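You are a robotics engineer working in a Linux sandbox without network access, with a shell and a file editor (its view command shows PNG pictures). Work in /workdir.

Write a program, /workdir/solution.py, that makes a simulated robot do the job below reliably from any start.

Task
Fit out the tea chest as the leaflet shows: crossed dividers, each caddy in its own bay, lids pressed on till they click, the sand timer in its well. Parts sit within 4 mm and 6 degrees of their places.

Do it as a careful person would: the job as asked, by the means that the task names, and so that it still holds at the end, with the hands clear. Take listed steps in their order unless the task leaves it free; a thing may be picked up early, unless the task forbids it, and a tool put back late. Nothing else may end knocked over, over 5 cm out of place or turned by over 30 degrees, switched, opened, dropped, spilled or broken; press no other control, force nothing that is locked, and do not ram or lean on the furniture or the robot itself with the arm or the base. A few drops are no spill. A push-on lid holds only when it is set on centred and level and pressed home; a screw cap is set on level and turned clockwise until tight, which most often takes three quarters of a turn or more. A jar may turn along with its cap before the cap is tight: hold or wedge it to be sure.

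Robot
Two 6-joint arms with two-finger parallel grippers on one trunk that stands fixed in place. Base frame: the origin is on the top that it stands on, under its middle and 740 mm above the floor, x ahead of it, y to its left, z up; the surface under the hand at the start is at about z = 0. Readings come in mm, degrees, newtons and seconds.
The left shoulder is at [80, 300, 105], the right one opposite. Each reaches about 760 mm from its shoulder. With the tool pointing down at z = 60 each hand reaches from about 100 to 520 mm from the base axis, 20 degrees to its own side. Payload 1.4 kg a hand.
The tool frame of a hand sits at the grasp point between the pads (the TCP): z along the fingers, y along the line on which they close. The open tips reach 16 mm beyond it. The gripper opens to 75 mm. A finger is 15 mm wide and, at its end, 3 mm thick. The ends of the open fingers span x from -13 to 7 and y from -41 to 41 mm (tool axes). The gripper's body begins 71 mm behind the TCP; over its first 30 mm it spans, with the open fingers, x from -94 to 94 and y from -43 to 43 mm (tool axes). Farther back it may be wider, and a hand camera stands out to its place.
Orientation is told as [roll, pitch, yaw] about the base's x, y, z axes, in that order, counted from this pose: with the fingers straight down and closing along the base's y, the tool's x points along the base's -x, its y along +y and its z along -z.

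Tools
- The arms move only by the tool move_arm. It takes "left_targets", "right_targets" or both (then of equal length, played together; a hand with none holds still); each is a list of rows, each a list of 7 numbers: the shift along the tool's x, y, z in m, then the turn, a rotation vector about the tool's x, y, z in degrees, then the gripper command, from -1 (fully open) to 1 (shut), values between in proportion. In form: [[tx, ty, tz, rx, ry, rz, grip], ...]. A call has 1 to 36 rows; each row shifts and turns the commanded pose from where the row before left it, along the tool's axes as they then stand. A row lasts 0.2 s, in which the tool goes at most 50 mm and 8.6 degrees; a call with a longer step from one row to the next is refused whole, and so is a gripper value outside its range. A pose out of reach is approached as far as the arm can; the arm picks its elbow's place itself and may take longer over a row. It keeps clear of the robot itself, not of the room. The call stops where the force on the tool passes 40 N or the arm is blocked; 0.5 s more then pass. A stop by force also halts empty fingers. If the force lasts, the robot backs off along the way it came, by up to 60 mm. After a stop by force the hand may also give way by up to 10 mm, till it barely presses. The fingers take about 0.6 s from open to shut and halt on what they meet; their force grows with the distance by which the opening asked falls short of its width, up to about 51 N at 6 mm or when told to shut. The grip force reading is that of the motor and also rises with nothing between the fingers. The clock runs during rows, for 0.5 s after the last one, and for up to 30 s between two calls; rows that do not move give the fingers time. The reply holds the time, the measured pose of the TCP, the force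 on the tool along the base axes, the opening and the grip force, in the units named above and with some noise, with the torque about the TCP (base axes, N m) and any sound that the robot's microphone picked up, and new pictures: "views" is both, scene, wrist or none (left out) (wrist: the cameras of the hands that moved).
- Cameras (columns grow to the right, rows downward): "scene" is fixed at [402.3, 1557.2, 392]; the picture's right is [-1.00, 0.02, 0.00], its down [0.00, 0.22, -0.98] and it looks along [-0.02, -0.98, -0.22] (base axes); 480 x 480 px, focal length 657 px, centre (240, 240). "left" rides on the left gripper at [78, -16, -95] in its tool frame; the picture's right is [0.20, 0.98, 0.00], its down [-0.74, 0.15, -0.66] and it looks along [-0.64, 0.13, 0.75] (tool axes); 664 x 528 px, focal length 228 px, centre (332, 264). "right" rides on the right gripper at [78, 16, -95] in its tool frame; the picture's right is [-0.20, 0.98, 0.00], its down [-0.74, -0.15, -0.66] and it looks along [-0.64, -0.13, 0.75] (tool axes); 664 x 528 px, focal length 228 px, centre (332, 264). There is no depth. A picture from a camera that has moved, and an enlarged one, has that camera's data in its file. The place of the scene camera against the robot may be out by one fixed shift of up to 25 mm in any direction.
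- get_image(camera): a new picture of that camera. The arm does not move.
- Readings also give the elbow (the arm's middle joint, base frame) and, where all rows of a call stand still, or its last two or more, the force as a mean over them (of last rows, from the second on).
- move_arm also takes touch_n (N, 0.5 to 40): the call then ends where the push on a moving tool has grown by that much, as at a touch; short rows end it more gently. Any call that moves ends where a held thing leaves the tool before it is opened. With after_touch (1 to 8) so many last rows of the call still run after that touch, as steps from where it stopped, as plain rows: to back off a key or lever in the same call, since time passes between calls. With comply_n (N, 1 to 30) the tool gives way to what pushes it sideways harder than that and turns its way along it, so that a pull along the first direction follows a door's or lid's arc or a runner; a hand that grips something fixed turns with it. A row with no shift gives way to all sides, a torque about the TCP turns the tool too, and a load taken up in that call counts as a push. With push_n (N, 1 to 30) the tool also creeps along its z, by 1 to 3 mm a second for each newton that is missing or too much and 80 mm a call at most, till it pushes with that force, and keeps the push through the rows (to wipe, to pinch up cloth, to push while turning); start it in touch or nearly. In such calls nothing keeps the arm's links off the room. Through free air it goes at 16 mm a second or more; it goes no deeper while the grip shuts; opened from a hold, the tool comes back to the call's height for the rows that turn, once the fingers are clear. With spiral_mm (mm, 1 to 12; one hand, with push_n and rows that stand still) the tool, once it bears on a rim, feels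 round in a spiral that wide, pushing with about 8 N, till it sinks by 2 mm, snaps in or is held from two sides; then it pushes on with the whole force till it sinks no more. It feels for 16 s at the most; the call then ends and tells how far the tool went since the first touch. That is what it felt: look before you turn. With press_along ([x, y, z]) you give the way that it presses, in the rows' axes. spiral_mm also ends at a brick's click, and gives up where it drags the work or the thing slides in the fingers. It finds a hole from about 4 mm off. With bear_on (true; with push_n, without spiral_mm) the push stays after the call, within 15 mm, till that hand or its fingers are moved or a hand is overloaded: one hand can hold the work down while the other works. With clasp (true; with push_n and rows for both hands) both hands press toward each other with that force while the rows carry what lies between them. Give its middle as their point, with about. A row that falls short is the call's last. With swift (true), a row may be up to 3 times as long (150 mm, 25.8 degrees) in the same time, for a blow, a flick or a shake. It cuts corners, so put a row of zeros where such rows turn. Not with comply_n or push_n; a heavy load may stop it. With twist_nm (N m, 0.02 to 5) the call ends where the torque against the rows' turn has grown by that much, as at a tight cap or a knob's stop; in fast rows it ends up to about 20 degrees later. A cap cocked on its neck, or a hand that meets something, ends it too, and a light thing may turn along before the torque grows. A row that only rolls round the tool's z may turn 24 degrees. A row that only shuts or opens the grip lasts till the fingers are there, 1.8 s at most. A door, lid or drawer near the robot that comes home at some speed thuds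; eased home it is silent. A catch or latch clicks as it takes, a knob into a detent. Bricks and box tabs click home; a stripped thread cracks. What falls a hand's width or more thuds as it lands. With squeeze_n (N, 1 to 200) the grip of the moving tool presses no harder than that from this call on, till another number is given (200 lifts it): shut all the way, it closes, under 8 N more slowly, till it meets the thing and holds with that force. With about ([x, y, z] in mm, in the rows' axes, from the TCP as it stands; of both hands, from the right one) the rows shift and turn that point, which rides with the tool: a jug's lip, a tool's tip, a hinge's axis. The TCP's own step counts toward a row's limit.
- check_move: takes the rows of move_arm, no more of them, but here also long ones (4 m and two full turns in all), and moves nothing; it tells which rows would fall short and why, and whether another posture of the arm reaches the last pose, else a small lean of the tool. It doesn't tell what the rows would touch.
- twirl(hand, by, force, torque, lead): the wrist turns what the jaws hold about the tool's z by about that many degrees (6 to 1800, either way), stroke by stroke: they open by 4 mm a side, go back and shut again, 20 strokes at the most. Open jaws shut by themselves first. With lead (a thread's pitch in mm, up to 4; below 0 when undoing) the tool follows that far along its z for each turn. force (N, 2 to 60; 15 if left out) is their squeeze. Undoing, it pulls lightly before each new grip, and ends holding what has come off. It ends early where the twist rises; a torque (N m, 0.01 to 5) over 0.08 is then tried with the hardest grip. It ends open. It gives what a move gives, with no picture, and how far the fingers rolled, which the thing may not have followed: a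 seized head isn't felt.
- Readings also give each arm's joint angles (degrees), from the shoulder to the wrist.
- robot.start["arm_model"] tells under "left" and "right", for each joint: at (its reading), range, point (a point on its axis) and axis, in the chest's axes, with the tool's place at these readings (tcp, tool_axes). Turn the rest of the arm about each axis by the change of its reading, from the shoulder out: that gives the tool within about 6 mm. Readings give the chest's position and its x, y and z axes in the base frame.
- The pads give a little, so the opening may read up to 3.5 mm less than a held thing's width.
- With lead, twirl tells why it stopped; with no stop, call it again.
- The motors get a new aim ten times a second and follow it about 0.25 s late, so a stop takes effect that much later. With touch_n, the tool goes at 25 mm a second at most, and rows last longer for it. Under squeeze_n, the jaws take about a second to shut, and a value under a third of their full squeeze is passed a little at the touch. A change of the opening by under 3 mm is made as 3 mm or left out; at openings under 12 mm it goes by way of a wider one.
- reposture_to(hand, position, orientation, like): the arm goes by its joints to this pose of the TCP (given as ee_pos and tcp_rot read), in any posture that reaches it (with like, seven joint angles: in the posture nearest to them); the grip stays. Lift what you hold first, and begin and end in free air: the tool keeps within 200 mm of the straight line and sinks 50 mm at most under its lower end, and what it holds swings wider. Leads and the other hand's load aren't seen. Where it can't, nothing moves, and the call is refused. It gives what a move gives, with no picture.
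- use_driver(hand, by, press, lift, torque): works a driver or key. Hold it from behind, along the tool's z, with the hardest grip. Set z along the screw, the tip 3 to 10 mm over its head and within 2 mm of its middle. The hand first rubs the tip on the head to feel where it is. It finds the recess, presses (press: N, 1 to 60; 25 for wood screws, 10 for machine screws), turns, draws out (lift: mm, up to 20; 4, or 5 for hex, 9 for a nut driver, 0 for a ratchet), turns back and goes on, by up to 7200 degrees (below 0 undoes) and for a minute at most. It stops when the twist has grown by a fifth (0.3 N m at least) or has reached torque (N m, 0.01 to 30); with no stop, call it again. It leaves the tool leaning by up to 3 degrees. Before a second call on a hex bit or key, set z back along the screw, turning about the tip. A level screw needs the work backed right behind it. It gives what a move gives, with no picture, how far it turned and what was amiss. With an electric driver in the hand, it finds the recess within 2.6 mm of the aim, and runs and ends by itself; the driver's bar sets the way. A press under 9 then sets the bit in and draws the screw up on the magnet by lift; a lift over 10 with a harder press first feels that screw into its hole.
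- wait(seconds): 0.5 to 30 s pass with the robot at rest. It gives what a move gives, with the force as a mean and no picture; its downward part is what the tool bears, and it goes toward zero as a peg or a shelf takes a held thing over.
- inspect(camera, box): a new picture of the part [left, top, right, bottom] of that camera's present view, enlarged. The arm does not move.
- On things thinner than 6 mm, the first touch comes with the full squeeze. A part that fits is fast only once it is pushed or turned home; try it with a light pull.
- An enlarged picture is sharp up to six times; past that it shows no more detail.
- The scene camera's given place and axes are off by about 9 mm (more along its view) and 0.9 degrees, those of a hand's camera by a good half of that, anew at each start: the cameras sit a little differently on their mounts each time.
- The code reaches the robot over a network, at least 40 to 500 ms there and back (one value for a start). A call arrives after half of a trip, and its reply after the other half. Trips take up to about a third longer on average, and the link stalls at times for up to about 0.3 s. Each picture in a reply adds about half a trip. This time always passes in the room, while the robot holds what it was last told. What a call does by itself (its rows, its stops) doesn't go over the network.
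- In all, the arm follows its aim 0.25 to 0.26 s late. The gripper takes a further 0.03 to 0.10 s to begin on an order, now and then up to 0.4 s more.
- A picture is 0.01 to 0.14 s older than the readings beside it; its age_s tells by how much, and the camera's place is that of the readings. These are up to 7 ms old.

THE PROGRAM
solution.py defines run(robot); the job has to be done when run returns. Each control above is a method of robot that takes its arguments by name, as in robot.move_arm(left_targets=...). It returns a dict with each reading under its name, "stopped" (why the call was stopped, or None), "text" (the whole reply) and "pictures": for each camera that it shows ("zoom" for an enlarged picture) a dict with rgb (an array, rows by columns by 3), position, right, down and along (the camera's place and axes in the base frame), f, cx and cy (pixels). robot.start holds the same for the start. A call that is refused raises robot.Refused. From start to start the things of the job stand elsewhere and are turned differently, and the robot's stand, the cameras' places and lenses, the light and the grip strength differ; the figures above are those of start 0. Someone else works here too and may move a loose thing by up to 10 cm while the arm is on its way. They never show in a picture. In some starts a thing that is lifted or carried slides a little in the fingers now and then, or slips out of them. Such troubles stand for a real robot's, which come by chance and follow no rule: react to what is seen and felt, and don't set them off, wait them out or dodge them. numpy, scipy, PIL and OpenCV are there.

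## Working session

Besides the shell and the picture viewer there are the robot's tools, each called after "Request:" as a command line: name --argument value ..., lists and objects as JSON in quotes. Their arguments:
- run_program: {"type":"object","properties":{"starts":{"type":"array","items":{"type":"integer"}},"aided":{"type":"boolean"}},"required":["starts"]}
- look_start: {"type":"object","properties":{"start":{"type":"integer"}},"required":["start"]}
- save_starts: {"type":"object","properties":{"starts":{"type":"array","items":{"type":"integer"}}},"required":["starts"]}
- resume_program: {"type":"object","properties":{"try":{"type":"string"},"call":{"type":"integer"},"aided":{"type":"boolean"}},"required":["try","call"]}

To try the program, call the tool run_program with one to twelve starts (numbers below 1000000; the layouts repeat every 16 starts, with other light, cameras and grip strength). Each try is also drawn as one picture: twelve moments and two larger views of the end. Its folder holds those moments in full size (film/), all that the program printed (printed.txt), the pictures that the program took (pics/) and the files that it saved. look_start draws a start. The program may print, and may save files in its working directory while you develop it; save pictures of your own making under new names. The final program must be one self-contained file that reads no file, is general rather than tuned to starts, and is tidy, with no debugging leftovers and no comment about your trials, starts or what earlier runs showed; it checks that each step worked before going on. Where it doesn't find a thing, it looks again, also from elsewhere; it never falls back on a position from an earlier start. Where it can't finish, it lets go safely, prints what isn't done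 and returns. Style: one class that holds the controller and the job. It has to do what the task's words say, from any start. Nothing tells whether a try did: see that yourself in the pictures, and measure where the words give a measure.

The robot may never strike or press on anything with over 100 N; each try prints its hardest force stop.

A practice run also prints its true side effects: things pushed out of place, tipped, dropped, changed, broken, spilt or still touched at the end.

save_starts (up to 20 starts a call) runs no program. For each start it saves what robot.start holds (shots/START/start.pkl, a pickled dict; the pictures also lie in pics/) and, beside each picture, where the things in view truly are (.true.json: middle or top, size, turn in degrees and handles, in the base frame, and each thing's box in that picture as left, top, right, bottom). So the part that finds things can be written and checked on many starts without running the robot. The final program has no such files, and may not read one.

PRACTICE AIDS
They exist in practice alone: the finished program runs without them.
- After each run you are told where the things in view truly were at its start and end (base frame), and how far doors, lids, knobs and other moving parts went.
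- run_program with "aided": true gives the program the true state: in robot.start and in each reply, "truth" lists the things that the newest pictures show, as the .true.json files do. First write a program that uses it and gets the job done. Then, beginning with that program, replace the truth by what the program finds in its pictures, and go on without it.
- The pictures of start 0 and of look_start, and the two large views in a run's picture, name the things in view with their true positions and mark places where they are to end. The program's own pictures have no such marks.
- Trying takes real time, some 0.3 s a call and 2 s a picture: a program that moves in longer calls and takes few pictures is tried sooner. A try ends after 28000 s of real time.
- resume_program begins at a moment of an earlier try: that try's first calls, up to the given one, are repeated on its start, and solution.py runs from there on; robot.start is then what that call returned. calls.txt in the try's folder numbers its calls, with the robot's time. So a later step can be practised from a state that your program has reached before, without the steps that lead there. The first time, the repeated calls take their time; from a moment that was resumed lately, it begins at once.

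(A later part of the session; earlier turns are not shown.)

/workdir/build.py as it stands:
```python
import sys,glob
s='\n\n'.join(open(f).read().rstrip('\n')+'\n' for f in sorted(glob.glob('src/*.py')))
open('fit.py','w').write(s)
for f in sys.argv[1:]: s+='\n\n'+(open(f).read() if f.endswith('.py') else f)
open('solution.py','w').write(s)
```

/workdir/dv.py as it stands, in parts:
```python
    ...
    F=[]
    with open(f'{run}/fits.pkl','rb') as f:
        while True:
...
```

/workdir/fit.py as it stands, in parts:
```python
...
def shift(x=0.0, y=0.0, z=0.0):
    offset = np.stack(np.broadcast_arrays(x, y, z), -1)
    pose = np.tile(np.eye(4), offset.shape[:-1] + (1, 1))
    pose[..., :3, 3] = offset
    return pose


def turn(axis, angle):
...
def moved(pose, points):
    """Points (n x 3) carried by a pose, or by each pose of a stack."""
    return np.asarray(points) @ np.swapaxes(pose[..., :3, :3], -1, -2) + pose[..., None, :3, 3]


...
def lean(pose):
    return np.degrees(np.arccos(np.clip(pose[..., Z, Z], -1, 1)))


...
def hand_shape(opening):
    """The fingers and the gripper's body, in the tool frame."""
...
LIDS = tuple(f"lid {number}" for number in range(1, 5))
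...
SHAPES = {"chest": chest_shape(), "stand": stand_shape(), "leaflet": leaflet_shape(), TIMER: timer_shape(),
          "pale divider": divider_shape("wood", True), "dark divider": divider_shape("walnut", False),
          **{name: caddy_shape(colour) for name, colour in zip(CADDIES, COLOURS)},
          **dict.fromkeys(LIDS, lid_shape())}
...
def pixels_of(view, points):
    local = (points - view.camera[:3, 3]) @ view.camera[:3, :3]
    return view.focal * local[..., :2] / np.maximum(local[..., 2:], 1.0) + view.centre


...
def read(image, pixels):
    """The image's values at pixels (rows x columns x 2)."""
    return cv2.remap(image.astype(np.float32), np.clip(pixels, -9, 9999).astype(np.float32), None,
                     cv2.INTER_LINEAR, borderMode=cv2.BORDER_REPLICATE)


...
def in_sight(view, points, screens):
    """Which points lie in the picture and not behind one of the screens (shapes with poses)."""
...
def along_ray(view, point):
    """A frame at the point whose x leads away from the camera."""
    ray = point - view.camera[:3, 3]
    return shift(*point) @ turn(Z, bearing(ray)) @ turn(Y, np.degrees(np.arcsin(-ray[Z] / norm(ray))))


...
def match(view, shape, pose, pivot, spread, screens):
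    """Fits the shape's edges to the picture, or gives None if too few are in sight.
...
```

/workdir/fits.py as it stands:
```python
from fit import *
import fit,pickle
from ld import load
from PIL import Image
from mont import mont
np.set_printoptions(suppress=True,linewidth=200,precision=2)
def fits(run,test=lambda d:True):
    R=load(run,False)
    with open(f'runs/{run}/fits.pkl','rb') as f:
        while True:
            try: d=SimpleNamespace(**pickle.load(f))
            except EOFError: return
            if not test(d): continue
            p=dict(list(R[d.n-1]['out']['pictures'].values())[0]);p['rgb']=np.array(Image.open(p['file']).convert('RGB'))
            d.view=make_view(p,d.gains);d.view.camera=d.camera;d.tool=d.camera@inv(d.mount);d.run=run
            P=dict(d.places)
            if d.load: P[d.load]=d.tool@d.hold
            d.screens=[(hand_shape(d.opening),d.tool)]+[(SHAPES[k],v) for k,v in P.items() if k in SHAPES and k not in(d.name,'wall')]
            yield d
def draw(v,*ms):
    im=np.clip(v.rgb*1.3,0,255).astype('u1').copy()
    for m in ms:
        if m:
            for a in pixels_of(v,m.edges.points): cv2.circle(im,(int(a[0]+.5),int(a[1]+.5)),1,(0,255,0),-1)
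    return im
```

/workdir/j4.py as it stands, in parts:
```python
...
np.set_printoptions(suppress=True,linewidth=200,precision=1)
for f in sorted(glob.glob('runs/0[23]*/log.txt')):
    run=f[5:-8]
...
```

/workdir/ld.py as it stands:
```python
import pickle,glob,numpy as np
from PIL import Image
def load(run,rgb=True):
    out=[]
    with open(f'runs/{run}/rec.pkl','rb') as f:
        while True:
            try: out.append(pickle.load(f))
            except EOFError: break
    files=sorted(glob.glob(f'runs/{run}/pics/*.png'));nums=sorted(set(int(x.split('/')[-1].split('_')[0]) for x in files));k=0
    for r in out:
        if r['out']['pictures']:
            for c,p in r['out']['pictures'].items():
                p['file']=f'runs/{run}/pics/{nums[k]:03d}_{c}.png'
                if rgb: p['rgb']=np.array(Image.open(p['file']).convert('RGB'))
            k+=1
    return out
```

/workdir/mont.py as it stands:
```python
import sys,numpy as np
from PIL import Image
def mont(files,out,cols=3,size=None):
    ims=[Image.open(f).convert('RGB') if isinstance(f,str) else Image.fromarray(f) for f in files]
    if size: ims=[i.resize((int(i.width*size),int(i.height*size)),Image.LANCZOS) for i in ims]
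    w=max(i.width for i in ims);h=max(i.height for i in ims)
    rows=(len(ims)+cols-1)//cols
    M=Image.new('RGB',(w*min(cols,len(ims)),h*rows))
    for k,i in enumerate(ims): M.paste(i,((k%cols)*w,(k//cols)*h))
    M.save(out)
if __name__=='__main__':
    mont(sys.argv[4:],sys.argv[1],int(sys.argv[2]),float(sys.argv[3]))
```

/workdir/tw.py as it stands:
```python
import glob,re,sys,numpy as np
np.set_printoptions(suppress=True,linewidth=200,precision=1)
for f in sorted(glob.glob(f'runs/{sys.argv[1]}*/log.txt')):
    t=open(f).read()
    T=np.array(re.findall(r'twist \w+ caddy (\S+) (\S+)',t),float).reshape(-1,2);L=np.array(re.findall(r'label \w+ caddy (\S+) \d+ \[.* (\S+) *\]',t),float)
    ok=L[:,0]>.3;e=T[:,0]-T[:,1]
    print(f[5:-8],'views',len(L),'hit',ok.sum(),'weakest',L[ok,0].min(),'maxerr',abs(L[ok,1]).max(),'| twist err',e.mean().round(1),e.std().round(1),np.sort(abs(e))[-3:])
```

Request:
run_program --starts '[208,209,211,212,214,216]' --aided true

```text
start 208: the program ran to its end; ended at 659 s after 493 calls; force stops 0; side effects: none; picture: runs/035_start208/film.png
truly, at the start (base frame, mm): tea chest middle [379.0, 189.0, 26.0], turned -127.0 degrees; pale divider middle [559.0, 328.0, 30.0], turned -56.0 degrees; dark divider middle [516.0, 299.0, 30.0], turned -56.0 degrees; tea caddy middle [247.0, 308.0, 37.0], turned -170.0 degrees; tea caddy middle [174.0, 206.0, 37.0], turned 58.0 degrees; tea caddy middle [267.0, -2.0, 37.0], turned -145.0 degrees; tea caddy middle [213.0, 93.0, 37.0], turned 163.0 degrees; sand timer middle [136.0, -17.0, 39.0], turned 28.0 degrees; caddy lid middle [349.0, 409.0, 14.0], turned -52.0 degrees; caddy lid middle [642.0, 593.0, 14.0], turned 68.0 degrees; caddy lid middle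 [486.0, 459.0, 14.0], turned 160.0 degrees; caddy lid middle [465.0, 578.0, 14.0], turned -58.0 degrees; divider stand middle [537.0, 314.0, 10.0], turned -146.0 degrees; leaflet middle [603.0, 70.0, 133.0], turned -124.0 degrees
truly, at the end (base frame, mm): tea chest middle [379.0, 189.0, 26.0], turned -127.0 degrees; pale divider middle [392.0, 208.0, 31.0], turned 53.0 degrees; dark divider middle [392.0, 207.0, 31.0], turned -37.0 degrees; tea caddy middle [433.0, 215.0, 46.0], turned -126.0 degrees; tea caddy middle [397.0, 168.0, 46.0], turned -126.0 degrees; tea caddy middle [386.0, 247.0, 46.0], turned -127.0 degrees; tea caddy middle [350.0, 202.0, 46.0], turned -126.0 degrees; sand timer middle [339.0, 136.0, 48.0], turned 69.0 degrees; caddy lid middle [433.0, 215.0, 90.0], turned -80.0 degrees; caddy lid middle [350.0, 202.0, 90.0], turned 10.0 degrees; caddy lid middle [397.0, 168.0, 90.0], turned 132.0 degrees; caddy lid middle [386.0, 247.0, 90.0], turned -100.0 degrees; divider stand middle [539.0, 315.0, 10.0], turned -146.0 degrees

start 209: the program ran to its end; ended at 824 s after 512 calls; force stops 0; side effects: none; picture: runs/035_start209/film.png
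truly, at the start (base frame, mm): tea chest middle [265.0, 173.0, 26.0], turned -53.0 degrees; pale divider middle [476.0, 281.0, 30.0], turned -46.0 degrees; dark divider middle [439.0, 245.0, 30.0], turned -46.0 degrees; tea caddy middle [87.0, -155.0, 37.0], turned -102.0 degrees; tea caddy middle [360.0, 330.0, 37.0], turned -59.0 degrees; tea caddy middle [229.0, 1.0, 37.0], turned -47.0 degrees; tea caddy middle [325.0, -128.0, 37.0], turned -127.0 degrees; sand timer middle [118.0, 153.0, 39.0], turned 44.0 degrees; caddy lid middle [504.0, 453.0, 14.0], turned 75.0 degrees; caddy lid middle [749.0, 372.0, 14.0], turned 128.0 degrees; caddy lid middle [471.0, 127.0, 14.0], turned 131.0 degrees; caddy lid middle [623.0, 265.0, 14.0], turned 24.0 degrees; divider stand middle [457.0, 263.0, 10.0], turned -136.0 degrees; leaflet middle [603.0, -39.0, 133.0], turned -134.0 degrees
truly, at the end (base frame, mm): tea chest middle [265.0, 173.0, 26.0], turned -53.0 degrees; pale divider middle [252.0, 191.0, 31.0], turned -54.0 degrees; dark divider middle [251.0, 191.0, 31.0], turned 37.0 degrees; tea caddy middle [257.0, 233.0, 46.0], turned -53.0 degrees; tea caddy middle [293.0, 185.0, 46.0], turned -54.0 degrees; tea caddy middle [211.0, 198.0, 46.0], turned -53.0 degrees; tea caddy middle [245.0, 151.0, 46.0], turned -53.0 degrees; sand timer middle [305.0, 118.0, 48.0], turned 29.0 degrees; caddy lid middle [245.0, 151.0, 90.0], turned 16.0 degrees; caddy lid middle [211.0, 198.0, 90.0], turned 81.0 degrees; caddy lid middle [257.0, 233.0, 90.0], turned 131.0 degrees; caddy lid middle [293.0, 185.0, 90.0], turned 3.0 degrees; divider stand middle [457.0, 263.0, 10.0], turned -136.0 degrees

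start 211: the program ran to its end; ended at 785 s after 499 calls; force stops 0; side effects: none; picture: runs/035_start211/film.png
truly, at the start (base frame, mm): tea chest middle [389.0, -246.0, 26.0], turned 74.0 degrees; pale divider middle [400.0, -24.0, 30.0], turned 29.0 degrees; dark divider middle [425.0, -69.0, 30.0], turned 29.0 degrees; tea caddy middle [509.0, -650.0, 37.0], turned -153.0 degrees; tea caddy middle [224.0, -337.0, 37.0], turned -111.0 degrees; tea caddy middle [152.0, -429.0, 37.0], turned 26.0 degrees; tea caddy middle [448.0, -568.0, 37.0], turned -155.0 degrees; sand timer middle [362.0, -445.0, 39.0], turned -25.0 degrees; caddy lid middle [155.0, 15.0, 14.0], turned 93.0 degrees; caddy lid middle [531.0, 1.0, 14.0], turned 128.0 degrees; caddy lid middle [209.0, 140.0, 14.0], turned -143.0 degrees; caddy lid middle [470.0, 183.0, 14.0], turned -44.0 degrees; leaflet middle [647.0, -279.0, 133.0], turned -91.0 degrees; divider stand middle [412.0, -46.0, 10.0], turned -61.0 degrees
truly, at the end (base frame, mm): tea chest middle [390.0, -246.0, 26.0], turned 74.0 degrees; pale divider middle [384.0, -268.0, 31.0], turned 74.0 degrees; dark divider middle [383.0, -268.0, 31.0], turned -16.0 degrees; tea caddy middle [345.0, -288.0, 46.0], turned 74.0 degrees; tea caddy middle [365.0, -232.0, 46.0], turned 74.0 degrees; tea caddy middle [402.0, -305.0, 46.0], turned 73.0 degrees; tea caddy middle [419.0, -249.0, 46.0], turned 73.0 degrees; sand timer middle [408.0, -182.0, 48.0], turned 30.0 degrees; caddy lid middle [345.0, -288.0, 90.0], turned 17.0 degrees; caddy lid middle [365.0, -232.0, 90.0], turned 111.0 degrees; caddy lid middle [402.0, -305.0, 90.0], turned 143.0 degrees; caddy lid middle [419.0, -249.0, 90.0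], turned -78.0 degrees; divider stand middle [412.0, -46.0, 10.0], turned -61.0 degrees; leaflet middle [647.0, -279.0, 133.0], turned -91.0 degrees

start 212: the program ran to its end; ended at 655 s after 480 calls; force stops 0; side effects: none; picture: runs/035_start212/film.png
truly, at the start (base frame, mm): tea chest middle [343.0, 177.0, 26.0], turned -111.0 degrees; pale divider middle [513.0, 361.0, 30.0], turned -77.0 degrees; dark divider middle [462.0, 350.0, 30.0], turned -77.0 degrees; tea caddy middle [22.0, 153.0, 37.0], turned -99.0 degrees; tea caddy middle [110.0, 129.0, 37.0], turned -145.0 degrees; tea caddy middle [189.0, 254.0, 37.0], turned 154.0 degrees; tea caddy middle [122.0, 26.0, 37.0], turned -38.0 degrees; sand timer middle [208.0, 6.0, 39.0], turned -143.0 degrees; caddy lid middle [523.0, 608.0, 14.0], turned -165.0 degrees; caddy lid middle [258.0, 354.0, 14.0], turned -111.0 degrees; caddy lid middle [663.0, 383.0, 14.0], turned -153.0 degrees; caddy lid middle [265.0, 480.0, 14.0], turned -146.0 degrees; divider stand middle [488.0, 356.0, 10.0], turned -167.0 degrees; leaflet middle [531.0, 18.0, 133.0], turned -141.0 degrees
truly, at the end (base frame, mm): tea chest middle [344.0, 177.0, 26.0], turned -111.0 degrees; pale divider middle [351.0, 198.0, 31.0], turned -111.0 degrees; dark divider middle [351.0, 198.0, 31.0], turned -21.0 degrees; tea caddy middle [389.0, 215.0, 46.0], turned -111.0 degrees; tea caddy middle [368.0, 160.0, 46.0], turned -112.0 degrees; tea caddy middle [334.0, 237.0, 46.0], turned -113.0 degrees; tea caddy middle [314.0, 182.0, 46.0], turned -109.0 degrees; sand timer middle [318.0, 114.0, 48.0], turned -117.0 degrees; caddy lid middle [314.0, 182.0, 90.0], turned 127.0 degrees; caddy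 lid middle [389.0, 215.0, 90.0], turned -163.0 degrees; caddy lid middle [334.0, 237.0, 90.0], turned 175.0 degrees; caddy lid middle [368.0, 160.0, 90.0], turned 148.0 degrees; divider stand middle [489.0, 356.0, 10.0], turned -168.0 degrees; leaflet middle [531.0, 18.0, 133.0], turned -141.0 degrees

start 214: the program ran to its end; ended at 658 s after 479 calls; force stops 0; side effects: none; picture: runs/035_start214/film.png
truly, at the start (base frame, mm): tea chest middle [384.0, 168.0, 26.0], turned -42.0 degrees; pale divider middle [494.0, 353.0, 30.0], turned -29.0 degrees; dark divider middle [469.0, 308.0, 30.0], turned -29.0 degrees; tea caddy middle [182.0, 40.0, 37.0], turned 45.0 degrees; tea caddy middle [244.0, -39.0, 37.0], turned 124.0 degrees; tea caddy middle [271.0, 58.0, 37.0], turned -29.0 degrees; tea caddy middle [109.0, -46.0, 37.0], turned -35.0 degrees; sand timer middle [241.0, 225.0, 39.0], turned -172.0 degrees; caddy lid middle [188.0, 274.0, 14.0], turned -113.0 degrees; caddy lid middle [582.0, 403.0, 14.0], turned 175.0 degrees; caddy lid middle [311.0, 427.0, 14.0], turned 10.0 degrees; caddy lid middle [529.0, 536.0, 14.0], turned -176.0 degrees; divider stand middle [482.0, 331.0, 10.0], turned -119.0 degrees; leaflet middle [590.0, 68.0, 133.0], turned -136.0 degrees
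truly, at the end (base frame, mm): tea chest middle [384.0, 168.0, 26.0], turned -42.0 degrees; pale divider middle [368.0, 183.0, 31.0], turned -42.0 degrees; dark divider middle [368.0, 183.0, 31.0], turned 48.0 degrees; tea caddy middle [366.0, 225.0, 46.0], turned -43.0 degrees; tea caddy middle [409.0, 184.0, 46.0], turned -42.0 degrees; tea caddy middle [327.0, 183.0, 46.0], turned -43.0 degrees; tea caddy middle [370.0, 142.0, 46.0], turned -39.0 degrees; sand timer middle [434.0, 122.0, 48.0], turned 153.0 degrees; caddy lid middle [366.0, 225.0, 90.0], turned -159.0 degrees; caddy lid middle [327.0, 183.0, 90.0], turned 137.0 degrees; caddy lid middle [409.0, 184.0, 90.0], turned -29.0 degrees; caddy lid middle [370.0, 142.0, 90.0], turned 138.0 degrees; divider stand middle [482.0, 332.0, 10.0], turned -118.0 degrees

start 216: the program ran to its end; ended at 631 s after 456 calls; force stops 0; side effects: none; picture: runs/035_start216/film.png
truly, at the start (base frame, mm): tea chest middle [320.0, 77.0, 26.0], turned 27.0 degrees; pale divider middle [433.0, 306.0, 30.0], turned -54.0 degrees; dark divider middle [391.0, 275.0, 30.0], turned -54.0 degrees; tea caddy middle [93.0, 134.0, 37.0], turned 86.0 degrees; tea caddy middle [140.0, -55.0, 37.0], turned -83.0 degrees; tea caddy middle [204.0, 227.0, 37.0], turned 141.0 degrees; tea caddy middle [137.0, -186.0, 37.0], turned -77.0 degrees; sand timer middle [63.0, -151.0, 39.0], turned 109.0 degrees; caddy lid middle [607.0, 406.0, 14.0], turned 84.0 degrees; caddy lid middle [556.0, 326.0, 14.0], turned 121.0 degrees; caddy lid middle [483.0, 428.0, 14.0], turned -90.0 degrees; caddy lid middle [510.0, 201.0, 14.0], turned 51.0 degrees; divider stand middle [412.0, 290.0, 10.0], turned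 -144.0 degrees; leaflet middle [516.0, -45.0, 133.0], turned -134.0 degrees
truly, at the end (base frame, mm): tea chest middle [320.0, 77.0, 26.0], turned 27.0 degrees; pale divider middle [300.0, 66.0, 31.0], turned 27.0 degrees; dark divider middle [300.0, 67.0, 31.0], turned -63.0 degrees; tea caddy middle [262.0, 82.0, 46.0], turned 27.0 degrees; tea caddy middle [313.0, 104.0, 46.0], turned 26.0 degrees; tea caddy middle [285.0, 27.0, 46.0], turned 27.0 degrees; tea caddy middle [341.0, 53.0, 46.0], turned 27.0 degrees; sand timer middle [380.0, 107.0, 48.0], turned 165.0 degrees; caddy lid middle [341.0, 53.0, 90.0], turned 26.0 degrees; caddy lid middle [285.0, 27.0, 90.0], turned 71.0 degrees; caddy lid middle [313.0, 104.0, 90.0], turned -138.0 degrees; caddy lid middle [262.0, 82.0, 90.0], turned 18.0 degrees; divider stand middle [413.0, 290.0, 10.0], turned -144.0 degrees; leaflet middle [516.0, -45.0, 133.0], turned -134.0 degrees
```

```bash
cd /workdir; python tw.py 035; ./fl 035; grep "\] turn" runs/035*/log.txt; ls runs/035_start208 | grep -v "^o0"; cat runs/035_start208/printed.txt | head -5 | cut -c1-300
```

```text
035_start208 views 13 hit 12 weakest 0.92 maxerr 0.9 | twist err -0.7 0.3 [0.8 1.  1. ]
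035_start209 views 14 hit 13 weakest 0.94 maxerr 1.1 | twist err 0.1 0.6 [0.6 0.6 1.3]
035_start211 views 15 hit 13 weakest 0.76 maxerr 1.3 | twist err -0.2 0.4 [0.4 0.5 0.9]
035_start212 views 14 hit 12 weakest 0.99 maxerr 1.4 | twist err 0.2 0.5 [0.2 0.9 1.1]
035_start214 views 15 hit 13 weakest 0.37 maxerr 1.4 | twist err 0.5 0.5 [0.3 1.3 1.4]
035_start216 views 12 hit 12 weakest 0.68 maxerr 1.2 | twist err 0.2 0.5 [0.4 0.5 1.2]
== runs/035_start208
[357] REPLY stopped in row 4 (left hand): the held thing left the tool; the commanded pose is no
[357] Missing('the lid 2')
[407] rest 0 [400 480] 6.89
[408] REPLY stopped in row 16 (left hand): the held thing left the tool; the commanded pose is n
[409] Missing('the lid 4')
[494] END 11 659.50
== runs/035_start209
[143] Missing('the blue caddy')
[428] rest 0 [419 419] 4.23
[513] END 11 824.20
== runs/035_start211
[254] rest 0 [ 360 -540] 9.87
[417] rest 0 [260 19] 4.21
[500] END 11 784.80
== runs/035_start212
[397] rest 0 [400 479] 4.75
[481] END 11 655.00
== runs/035_start214
[141] Missing('the blue caddy')
[480] END 11 657.80
== runs/035_start216
[457] END 11 630.70
calls.txt
film
film.png
fits.pkl
log.txt
pics
printed.txt
rec.pkl
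solution.py
```

```bash
cd /workdir && ls runs | head -8; ls runs/001*/pics | head -30; ls v pics | head -60; ls runs/035_start211/film
```

```text
016_start12
016_start15
017_start12
018_start2
019_start2
020_start12
020_start2
021_start2
pics:

v:
a.png
b.png
maps.png
scenes0.png
scenes1.png
yaws.txt
00_0s.png
01_26s.png
02_74s.png
03_102s.png
04_139s.png
05_197s.png
06_246s.png
07_347s.png
08_429s.png
09_530s.png
10_728s.png
11_785s.pngls: cannot access 'runs/001*/pics': No such file or directory
```

View /workdir/runs/035_start211/film.png

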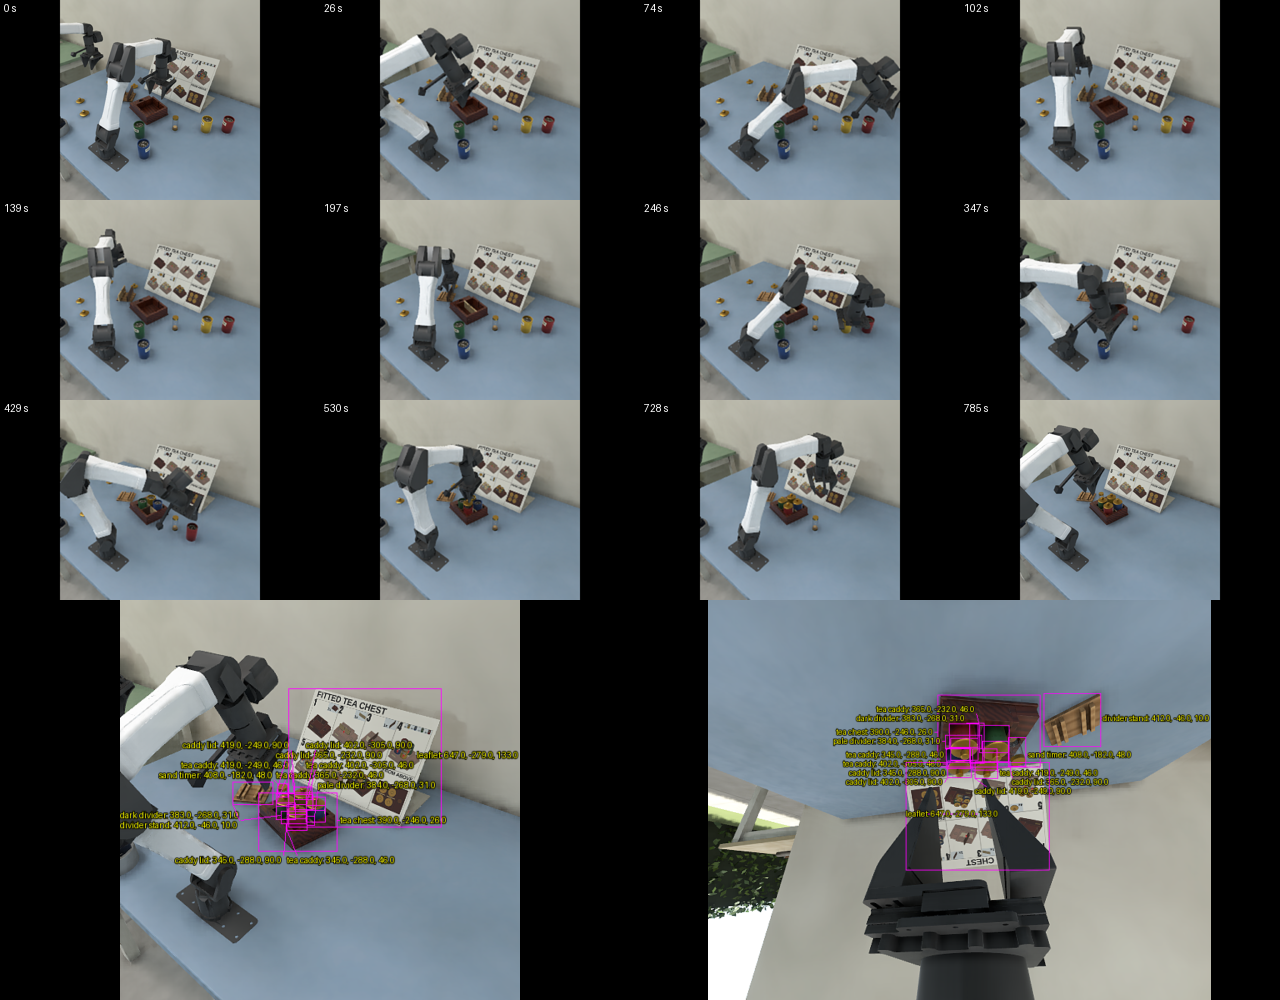

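```bash
cd /workdir && cat > x8.py <<'E'
def run(robot):
    r=robot.get_image(camera='scene');t=[t for t in r['truth'] if t['name']=='leaflet'][0]
    b=t.get('box') or list(t['boxes'].values())[0]
    if isinstance(b,dict): b=b['scene']
    l,u,r,d=map(int,b);m=(l+r)//2
    robot.inspect(camera='scene',box=[l,u,r,d])
    for k in range(2):
        for j in range(2): robot.inspect(camera='scene',box=[l+(r-l)*k*2//5,u+(d-u)*j*2//5,r-(r-l)*(1-k)*2//5,d-(d-u)*(1-j)*2//5])
E
cp x8.py solution.py; python - <<'E'
from ld import load
print([t for t in load('035_start211',False)[0]['out']['truth'] if t['name']=='leaflet'])
E
```

```text
[{'name': 'leaflet', 'centre': [647.0, -279.0, 133.0], 'size': [420.0, 193.0, 265.0], 'yaw': -91.0, 'tilt': 0, 'foot_top_z': [0.0, 265.0]}]
```

Request:
run_program --starts '[211,12]' --aided true

```text
start 211: the program crashed; ended at 0 s after 1 calls; force stops 0; side effects: none; picture: runs/036_start211/film.png
truly, at the start (base frame, mm): tea chest middle [389.0, -246.0, 26.0], turned 74.0 degrees; pale divider middle [400.0, -24.0, 30.0], turned 29.0 degrees; dark divider middle [425.0, -69.0, 30.0], turned 29.0 degrees; tea caddy middle [509.0, -650.0, 37.0], turned -153.0 degrees; tea caddy middle [224.0, -337.0, 37.0], turned -111.0 degrees; tea caddy middle [152.0, -429.0, 37.0], turned 26.0 degrees; tea caddy middle [448.0, -568.0, 37.0], turned -155.0 degrees; sand timer middle [362.0, -445.0, 39.0], turned -25.0 degrees; caddy lid middle [155.0, 15.0, 14.0], turned 93.0 degrees; caddy lid middle [531.0, 1.0, 14.0], turned 128.0 degrees; caddy lid middle [209.0, 140.0, 14.0], turned -143.0 degrees; caddy lid middle [470.0, 183.0, 14.0], turned -44.0 degrees; leaflet middle [647.0, -279.0, 133.0], turned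 -91.0 degrees; divider stand middle [412.0, -46.0, 10.0], turned -61.0 degrees
truly, at the end (base frame, mm): tea chest middle [389.0, -246.0, 26.0], turned 74.0 degrees; pale divider middle [400.0, -24.0, 30.0], turned 29.0 degrees; dark divider middle [425.0, -69.0, 30.0], turned 29.0 degrees; tea caddy middle [509.0, -650.0, 37.0], turned -153.0 degrees; tea caddy middle [224.0, -337.0, 37.0], turned -111.0 degrees; tea caddy middle [152.0, -429.0, 37.0], turned 26.0 degrees; tea caddy middle [448.0, -568.0, 37.0], turned -155.0 degrees; sand timer middle [362.0, -445.0, 39.0], turned -25.0 degrees; caddy lid middle [155.0, 15.0, 14.0], turned 93.0 degrees; caddy lid middle [531.0, 1.0, 14.0], turned 128.0 degrees; caddy lid middle [209.0, 140.0, 14.0], turned -143.0 degrees; caddy lid middle [470.0, 183.0, 14.0], turned -44.0 degrees; leaflet middle [647.0, -279.0, 133.0], turned -91.0 degrees; divider stand middle [412.0, -46.0, 10.0], turned -61.0 degrees
Traceback (most recent call last):
  File "solution.py", line 3, in run
    b=t.get('box') or list(t['boxes'].values())[0]
                           ~^^^^^^^^^
KeyError: 'boxes'

start 12: the program crashed; ended at 0 s after 1 calls; force stops 0; side effects: none; picture: runs/036_start12/film.png
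truly, at the start (base frame, mm): tea chest middle [365.0, -134.0, 26.0], turned 87.0 degrees; pale divider middle [236.0, 44.0, 30.0], turned 41.0 degrees; dark divider middle [270.0, 6.0, 30.0], turned 41.0 degrees; tea caddy middle [514.0, -248.0, 37.0], turned -13.0 degrees; tea caddy middle [586.0, -436.0, 37.0], turned -115.0 degrees; tea caddy middle [342.0, -433.0, 37.0], turned 99.0 degrees; tea caddy middle [629.0, -267.0, 37.0], turned 57.0 degrees; sand timer middle [468.0, -360.0, 39.0], turned -147.0 degrees; caddy lid middle [285.0, 145.0, 14.0], turned 140.0 degrees; caddy lid middle [86.0, 102.0, 14.0], turned -69.0 degrees; caddy lid middle [-14.0, 141.0, 14.0], turned -2.0 degrees; caddy lid middle [32.0, -149.0, 14.0], turned 36.0 degrees; divider stand middle [253.0, 25.0, 10.0], turned -49.0 degrees; leaflet middle [638.0, -36.0, 133.0], turned -47.0 degrees
truly, at the end (base frame, mm): tea chest middle [365.0, -134.0, 26.0], turned 87.0 degrees; pale divider middle [236.0, 44.0, 30.0], turned 41.0 degrees; dark divider middle [270.0, 6.0, 30.0], turned 41.0 degrees; tea caddy middle [514.0, -248.0, 37.0], turned -13.0 degrees; tea caddy middle [586.0, -436.0, 37.0], turned -115.0 degrees; tea caddy middle [342.0, -433.0, 37.0], turned 99.0 degrees; tea caddy middle [629.0, -267.0, 37.0], turned 57.0 degrees; sand timer middle [468.0, -360.0, 39.0], turned -147.0 degrees; caddy lid middle [285.0, 145.0, 14.0], turned 140.0 degrees; caddy lid middle [86.0, 102.0, 14.0], turned -69.0 degrees; caddy lid middle [-14.0, 141.0, 14.0], turned -2.0 degrees; caddy lid middle [32.0, -149.0, 14.0], turned 36.0 degrees; divider stand middle [253.0, 25.0, 10.0], turned -49.0 degrees; leaflet middle [638.0, -36.0, 133.0], turned -47.0 degrees
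Traceback (most recent call last):
  File "solution.py", line 3, in run
    b=t.get('box') or list(t['boxes'].values())[0]
                           ~^^^^^^^^^
KeyError: 'boxes'
```

```bash
cd /workdir && cat > x8.py <<'E'
import numpy as np
def run(robot):
    r=robot.get_image(camera='scene');t=[t for t in r['truth'] if t['name']=='leaflet'][0];p=r['pictures']['scene']
    v=np.array([p['right'],p['down'],p['along']])@(np.array(t['centre'])-p['position']);x,y=v[:2]/v[2]*p['f']+240;h=p['f']*130/v[2]
    for dx in (-.65,.65):
        for dy in (-.35,.45): robot.inspect(camera='scene',box=[int(np.clip(c,0,479)) for c in (x+h*(dx-.9),y+h*(dy-.9),x+h*(dx+.9),y+h*(dy+.9))])
E
cp x8.py solution.py
```

```text
(no output)
```

Request:
run_program --starts '[211]' --aided true

```text
start 211: the program ran to its end; ended at 2 s after 5 calls; force stops 0; side effects: none; picture: runs/037_start211/film.png
truly, at the start (base frame, mm): tea chest middle [389.0, -246.0, 26.0], turned 74.0 degrees; pale divider middle [400.0, -24.0, 30.0], turned 29.0 degrees; dark divider middle [425.0, -69.0, 30.0], turned 29.0 degrees; tea caddy middle [509.0, -650.0, 37.0], turned -153.0 degrees; tea caddy middle [224.0, -337.0, 37.0], turned -111.0 degrees; tea caddy middle [152.0, -429.0, 37.0], turned 26.0 degrees; tea caddy middle [448.0, -568.0, 37.0], turned -155.0 degrees; sand timer middle [362.0, -445.0, 39.0], turned -25.0 degrees; caddy lid middle [155.0, 15.0, 14.0], turned 93.0 degrees; caddy lid middle [531.0, 1.0, 14.0], turned 128.0 degrees; caddy lid middle [209.0, 140.0, 14.0], turned -143.0 degrees; caddy lid middle [470.0, 183.0, 14.0], turned -44.0 degrees; leaflet middle [647.0, -279.0, 133.0], turned -91.0 degrees; divider stand middle [412.0,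 -46.0, 10.0], turned -61.0 degrees
truly, at the end (base frame, mm): tea chest middle [389.0, -246.0, 26.0], turned 74.0 degrees; pale divider middle [400.0, -24.0, 30.0], turned 29.0 degrees; dark divider middle [425.0, -69.0, 30.0], turned 29.0 degrees; tea caddy middle [509.0, -650.0, 37.0], turned -153.0 degrees; tea caddy middle [224.0, -337.0, 37.0], turned -111.0 degrees; tea caddy middle [152.0, -429.0, 37.0], turned 26.0 degrees; tea caddy middle [448.0, -568.0, 37.0], turned -155.0 degrees; sand timer middle [362.0, -445.0, 39.0], turned -25.0 degrees; caddy lid middle [155.0, 15.0, 14.0], turned 93.0 degrees; caddy lid middle [531.0, 1.0, 14.0], turned 128.0 degrees; caddy lid middle [209.0, 140.0, 14.0], turned -143.0 degrees; caddy lid middle [470.0, 183.0, 14.0], turned -44.0 degrees; leaflet middle [647.0, -279.0, 133.0], turned -91.0 degrees; divider stand middle [412.0, -46.0, 10.0], turned -61.0 degrees
```

```bash
cd /workdir && ls runs/037_start211/pics; python mont.py v/a.png 2 1.2 runs/037_start211/pics/*zoom*.png; python build.py dev.py
```

```text
000_left.json
000_left.png
000_right.json
000_right.png
000_scene.json
000_scene.png
001_scene.json
001_scene.png
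002_zoom.json
002_zoom.png
003_zoom.json
003_zoom.png
004_zoom.json
004_zoom.png
005_zoom.json
005_zoom.png
```

View /workdir/v/a.png

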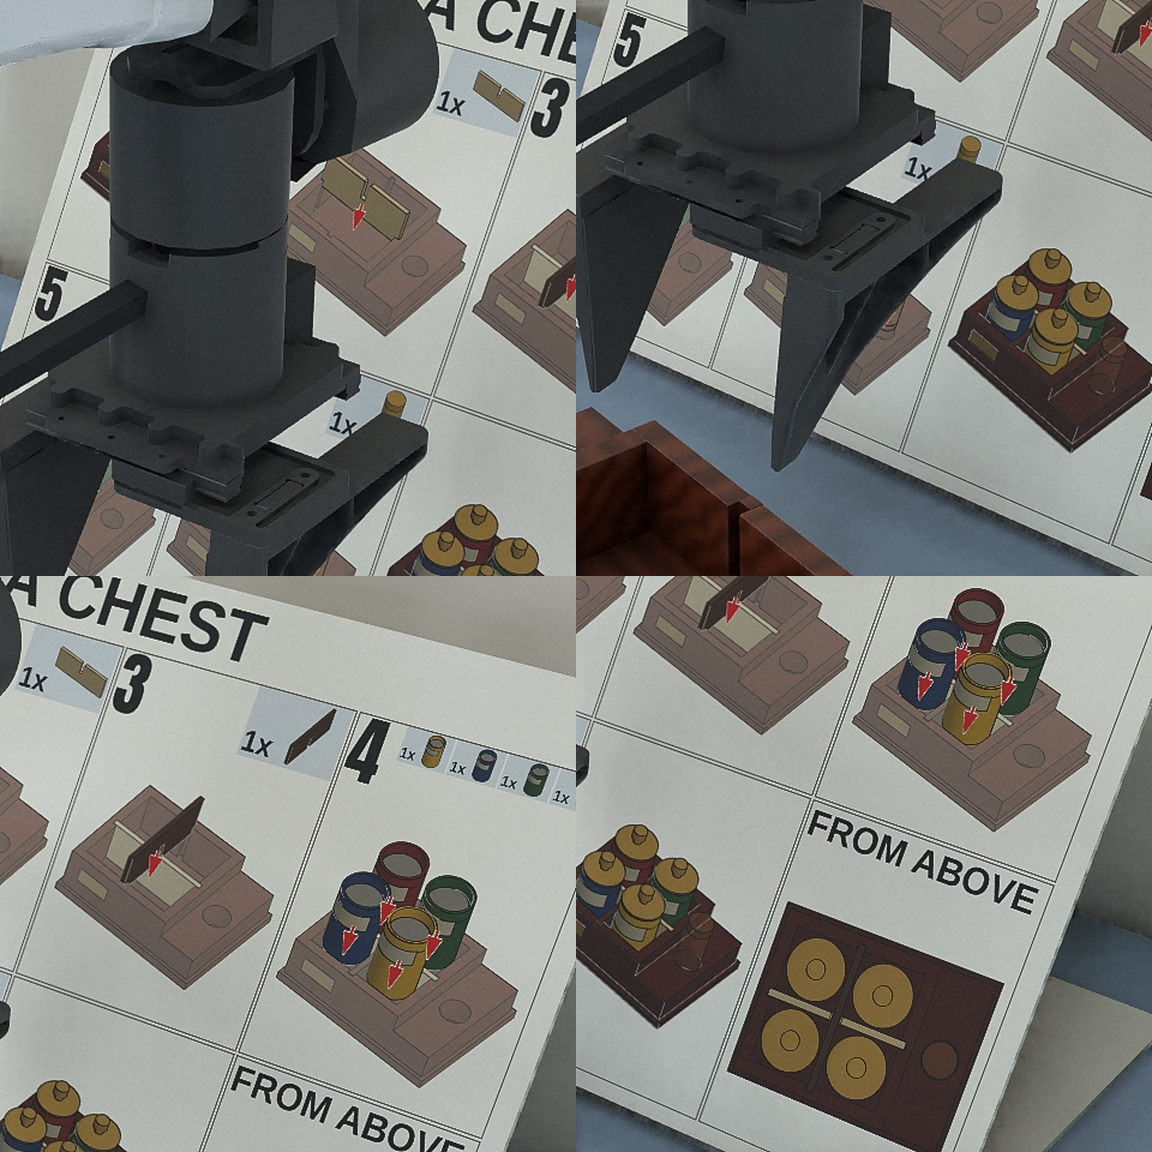

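```bash
cd /workdir && python - <<'E'
from fit import *
from ld import load
import glob
from PIL import Image
seen={};I=[]
for d in sorted(glob.glob('runs/0[23]*')):
    n=int(d.split('start')[1])
    if n in seen or d<'runs/024' or d>'runs/036': continue
    R=load(d[5:],False);T=[t for r in R[:30] for t in r['out'].get('truth',[]) if t['name']=='leaflet']
    if not T: continue
    t=T[0];P=shift(*t['centre'][:2])@turn(Z,t['yaw']);up,ac=np.meshgrid(np.linspace(235,135,120),np.linspace(100,200,120),indexing='ij')
    pts=moved(P,np.c_[ac.ravel(),.473*up.ravel()-96,.881*up.ravel()+2]);p=R[0]['out']['pictures']['scene']
    v=(pts-p['position'])@np.array([p['right'],p['down'],p['along']]).T
    ims=[np.array(Image.open(f).convert('RGB')) for f in sorted(glob.glob(d+'/film/*'))];s=ims[0].shape[0]/480
    px=((v[:,:2]/v[:,2:]*p['f']+240)*s).reshape(120,120,2)
    im=np.median([read(i,px) for i in ims],0).astype('u1').copy();cv2.putText(im,f'{n}/{n%16}',(2,12),0,.4,(255,0,0));seen[n]=im
K=sorted(seen,key=lambda n:(n%16,n));I=[seen[k] for k in K];I+=[I[0]*0]*(-len(I)%10)
Image.fromarray(np.vstack([np.hstack(I[k:k+10]) for k in range(0,len(I),10)])).save('v/a.png')
E
```

```text
(no output)
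```

View /workdir/v/a.png

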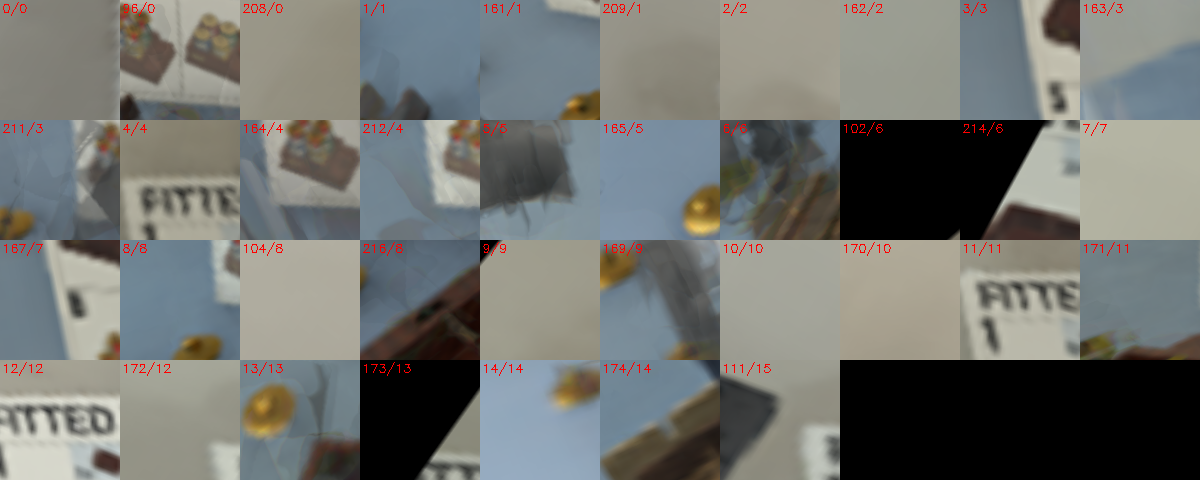

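```bash
cd /workdir && python - <<'E'
from fit import *
from ld import load
import glob,pickle
from PIL import Image
seen={};up,ac=np.meshgrid(np.linspace(245,125,120),np.linspace(90,210,120),indexing='ij');L=np.c_[ac.ravel(),.473*up.ravel()-96,.881*up.ravel()+2];H=hand_shape(75)
for d in sorted(glob.glob('runs/0[23]*')):
    n=int(d.split('start')[1])
    if n in seen or d<'runs/024' or d>'runs/036': continue
    R=load(d[5:],False);f=open(d+'/fits.pkl','rb');best=(0,)
    while True:
        try: e=pickle.load(f)
        except EOFError: break
        p=list(R[e['n']-1]['out']['pictures'].values())[0]
        if 'leaflet' not in e['places']: continue
        v=SimpleNamespace(camera=e['camera'],focal=p['f'],centre=np.array([p['cx'],p['cy']])-.5,size=np.array([664,528]));pts=moved(e['places']['leaflet'],L[::211])
        s=in_sight(v,pts,[(H,e['camera']@inv(e['mount']))]).mean()
        if s>.8:
            s=s**4*min(ConvexHull(pixels_of(v,pts)).volume,20000)
            if s>best[0]: best=(s,p,v,e)
    if len(best)==1: continue
    _,p,v,e=best
    im=read(np.array(Image.open(p['file']).convert('RGB')),pixels_of(v,moved(e['places']['leaflet'],L)).reshape(120,120,2)).astype('u1').copy();cv2.putText(im,f'{n}/{n%16}',(2,12),0,.4,(255,0,0));seen[n]=im
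K=sorted(seen,key=lambda n:(n%16,n));I=[seen[k] for k in K];I+=[I[0]*0]*(-len(I)%10)
Image.fromarray(np.vstack([np.hstack(I[k:k+10]) for k in range(0,len(I),10)])).save('v/a.png')
E
```

```text
(no output)
```

View /workdir/v/a.png

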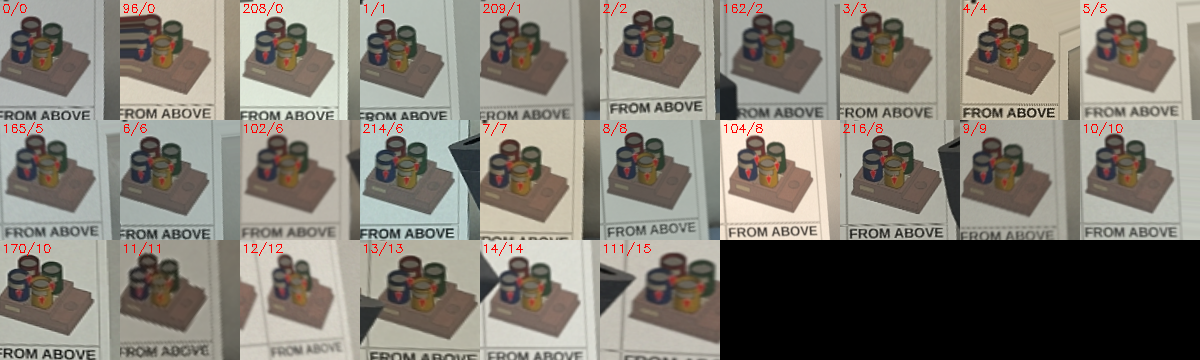

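```bash
cd /workdir && cat > t11.py <<'E'
from fits import *
import glob,re
out=[]
for f in sorted(glob.glob('runs/0[23]*/log.txt')):
    run=f[5:-8]
    if run<'028': continue
    N={int(l[1:].split()[0]) for l in open(f) if '] examine lid' in l}
    if not N: continue
    R=load(run,False);got={}
    tipped=lambda n:[t for t in R[n-1]['out'].get('truth',[]) if t['name']=='caddy lid' and t['tilt']>15]
    for d in fits(run,lambda d:d.n in N and d.name in LIDS and any(norm(t['centre']-moved(d.out,[(0,0,14)])[0])<20 for t in tipped(d.n)) and d.quality>getattr(got.get(d.n),'quality',0)):
        d.true=min(tipped(d.n),key=lambda t:norm(t['centre']-d.out[:3,3]));got[d.n]=d
    out+=list(got.values())[:8]
I=[]
for d in out:
    m=match(d.view,SHAPES[d.name],d.out,along_ray(d.view,moved(d.out,[(0,0,14)])[0]),(3,2,2,4,4,4),d.screens)
    print(d.run,d.n,d.true['tilt'],round(lean(m.pose)),round(d.quality,2),round(m.quality,2),end=' | ')
    c=pixels_of(d.view,moved(m.pose,[(0,0,14)]))[0];I.append(cv2.getRectSubPix(draw(d.view,m),(300,300),tuple(c)))
I=I[:20];I+=[I[0]*0]*(-len(I)%5)
Image.fromarray(np.vstack([np.hstack(I[k:k+5]) for k in range(0,len(I),5)])).save('v/a.png')
E
python t11.py
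```

```text
029_start3 333 135 134 0.73 0.73 | 030_start1 674 135 134 0.74 0.75 | 030_start1 677 135 134 0.8 0.79 | 030_start1 731 135 134 0.79 0.78 | 030_start6 602 135 135 0.79 0.79 | 031_start8 567 180 8 0.93 0.52 | 031_start8 570 180 20 0.2 0.29 | 031_start8 575 180 91 0.61 0.65 | 031_start8 581 180 89 0.62 0.63 | 031_start8 603 180 166 0.49 0.58 | 031_start8 633 180 2 0.81 0.81 | 031_start8 662 180 56 0.55 0.54 | 031_start8 670 180 90 0.63 0.63 | 031_start9 622 134 139 0.61 0.63 | 031_start9 625 134 92 0.36 0.34 | 031_start9 628 134 131 0.75 0.72 | 031_start9 636 134 130 0.87 0.87 | 031_start9 639 134 134 0.74 0.74 | 031_start9 655 134 119 0.6 0.64 | 031_start9 667 134 135 0.4 0.48 | 031_start9 691 134 46 0.56 0.55 | 
```

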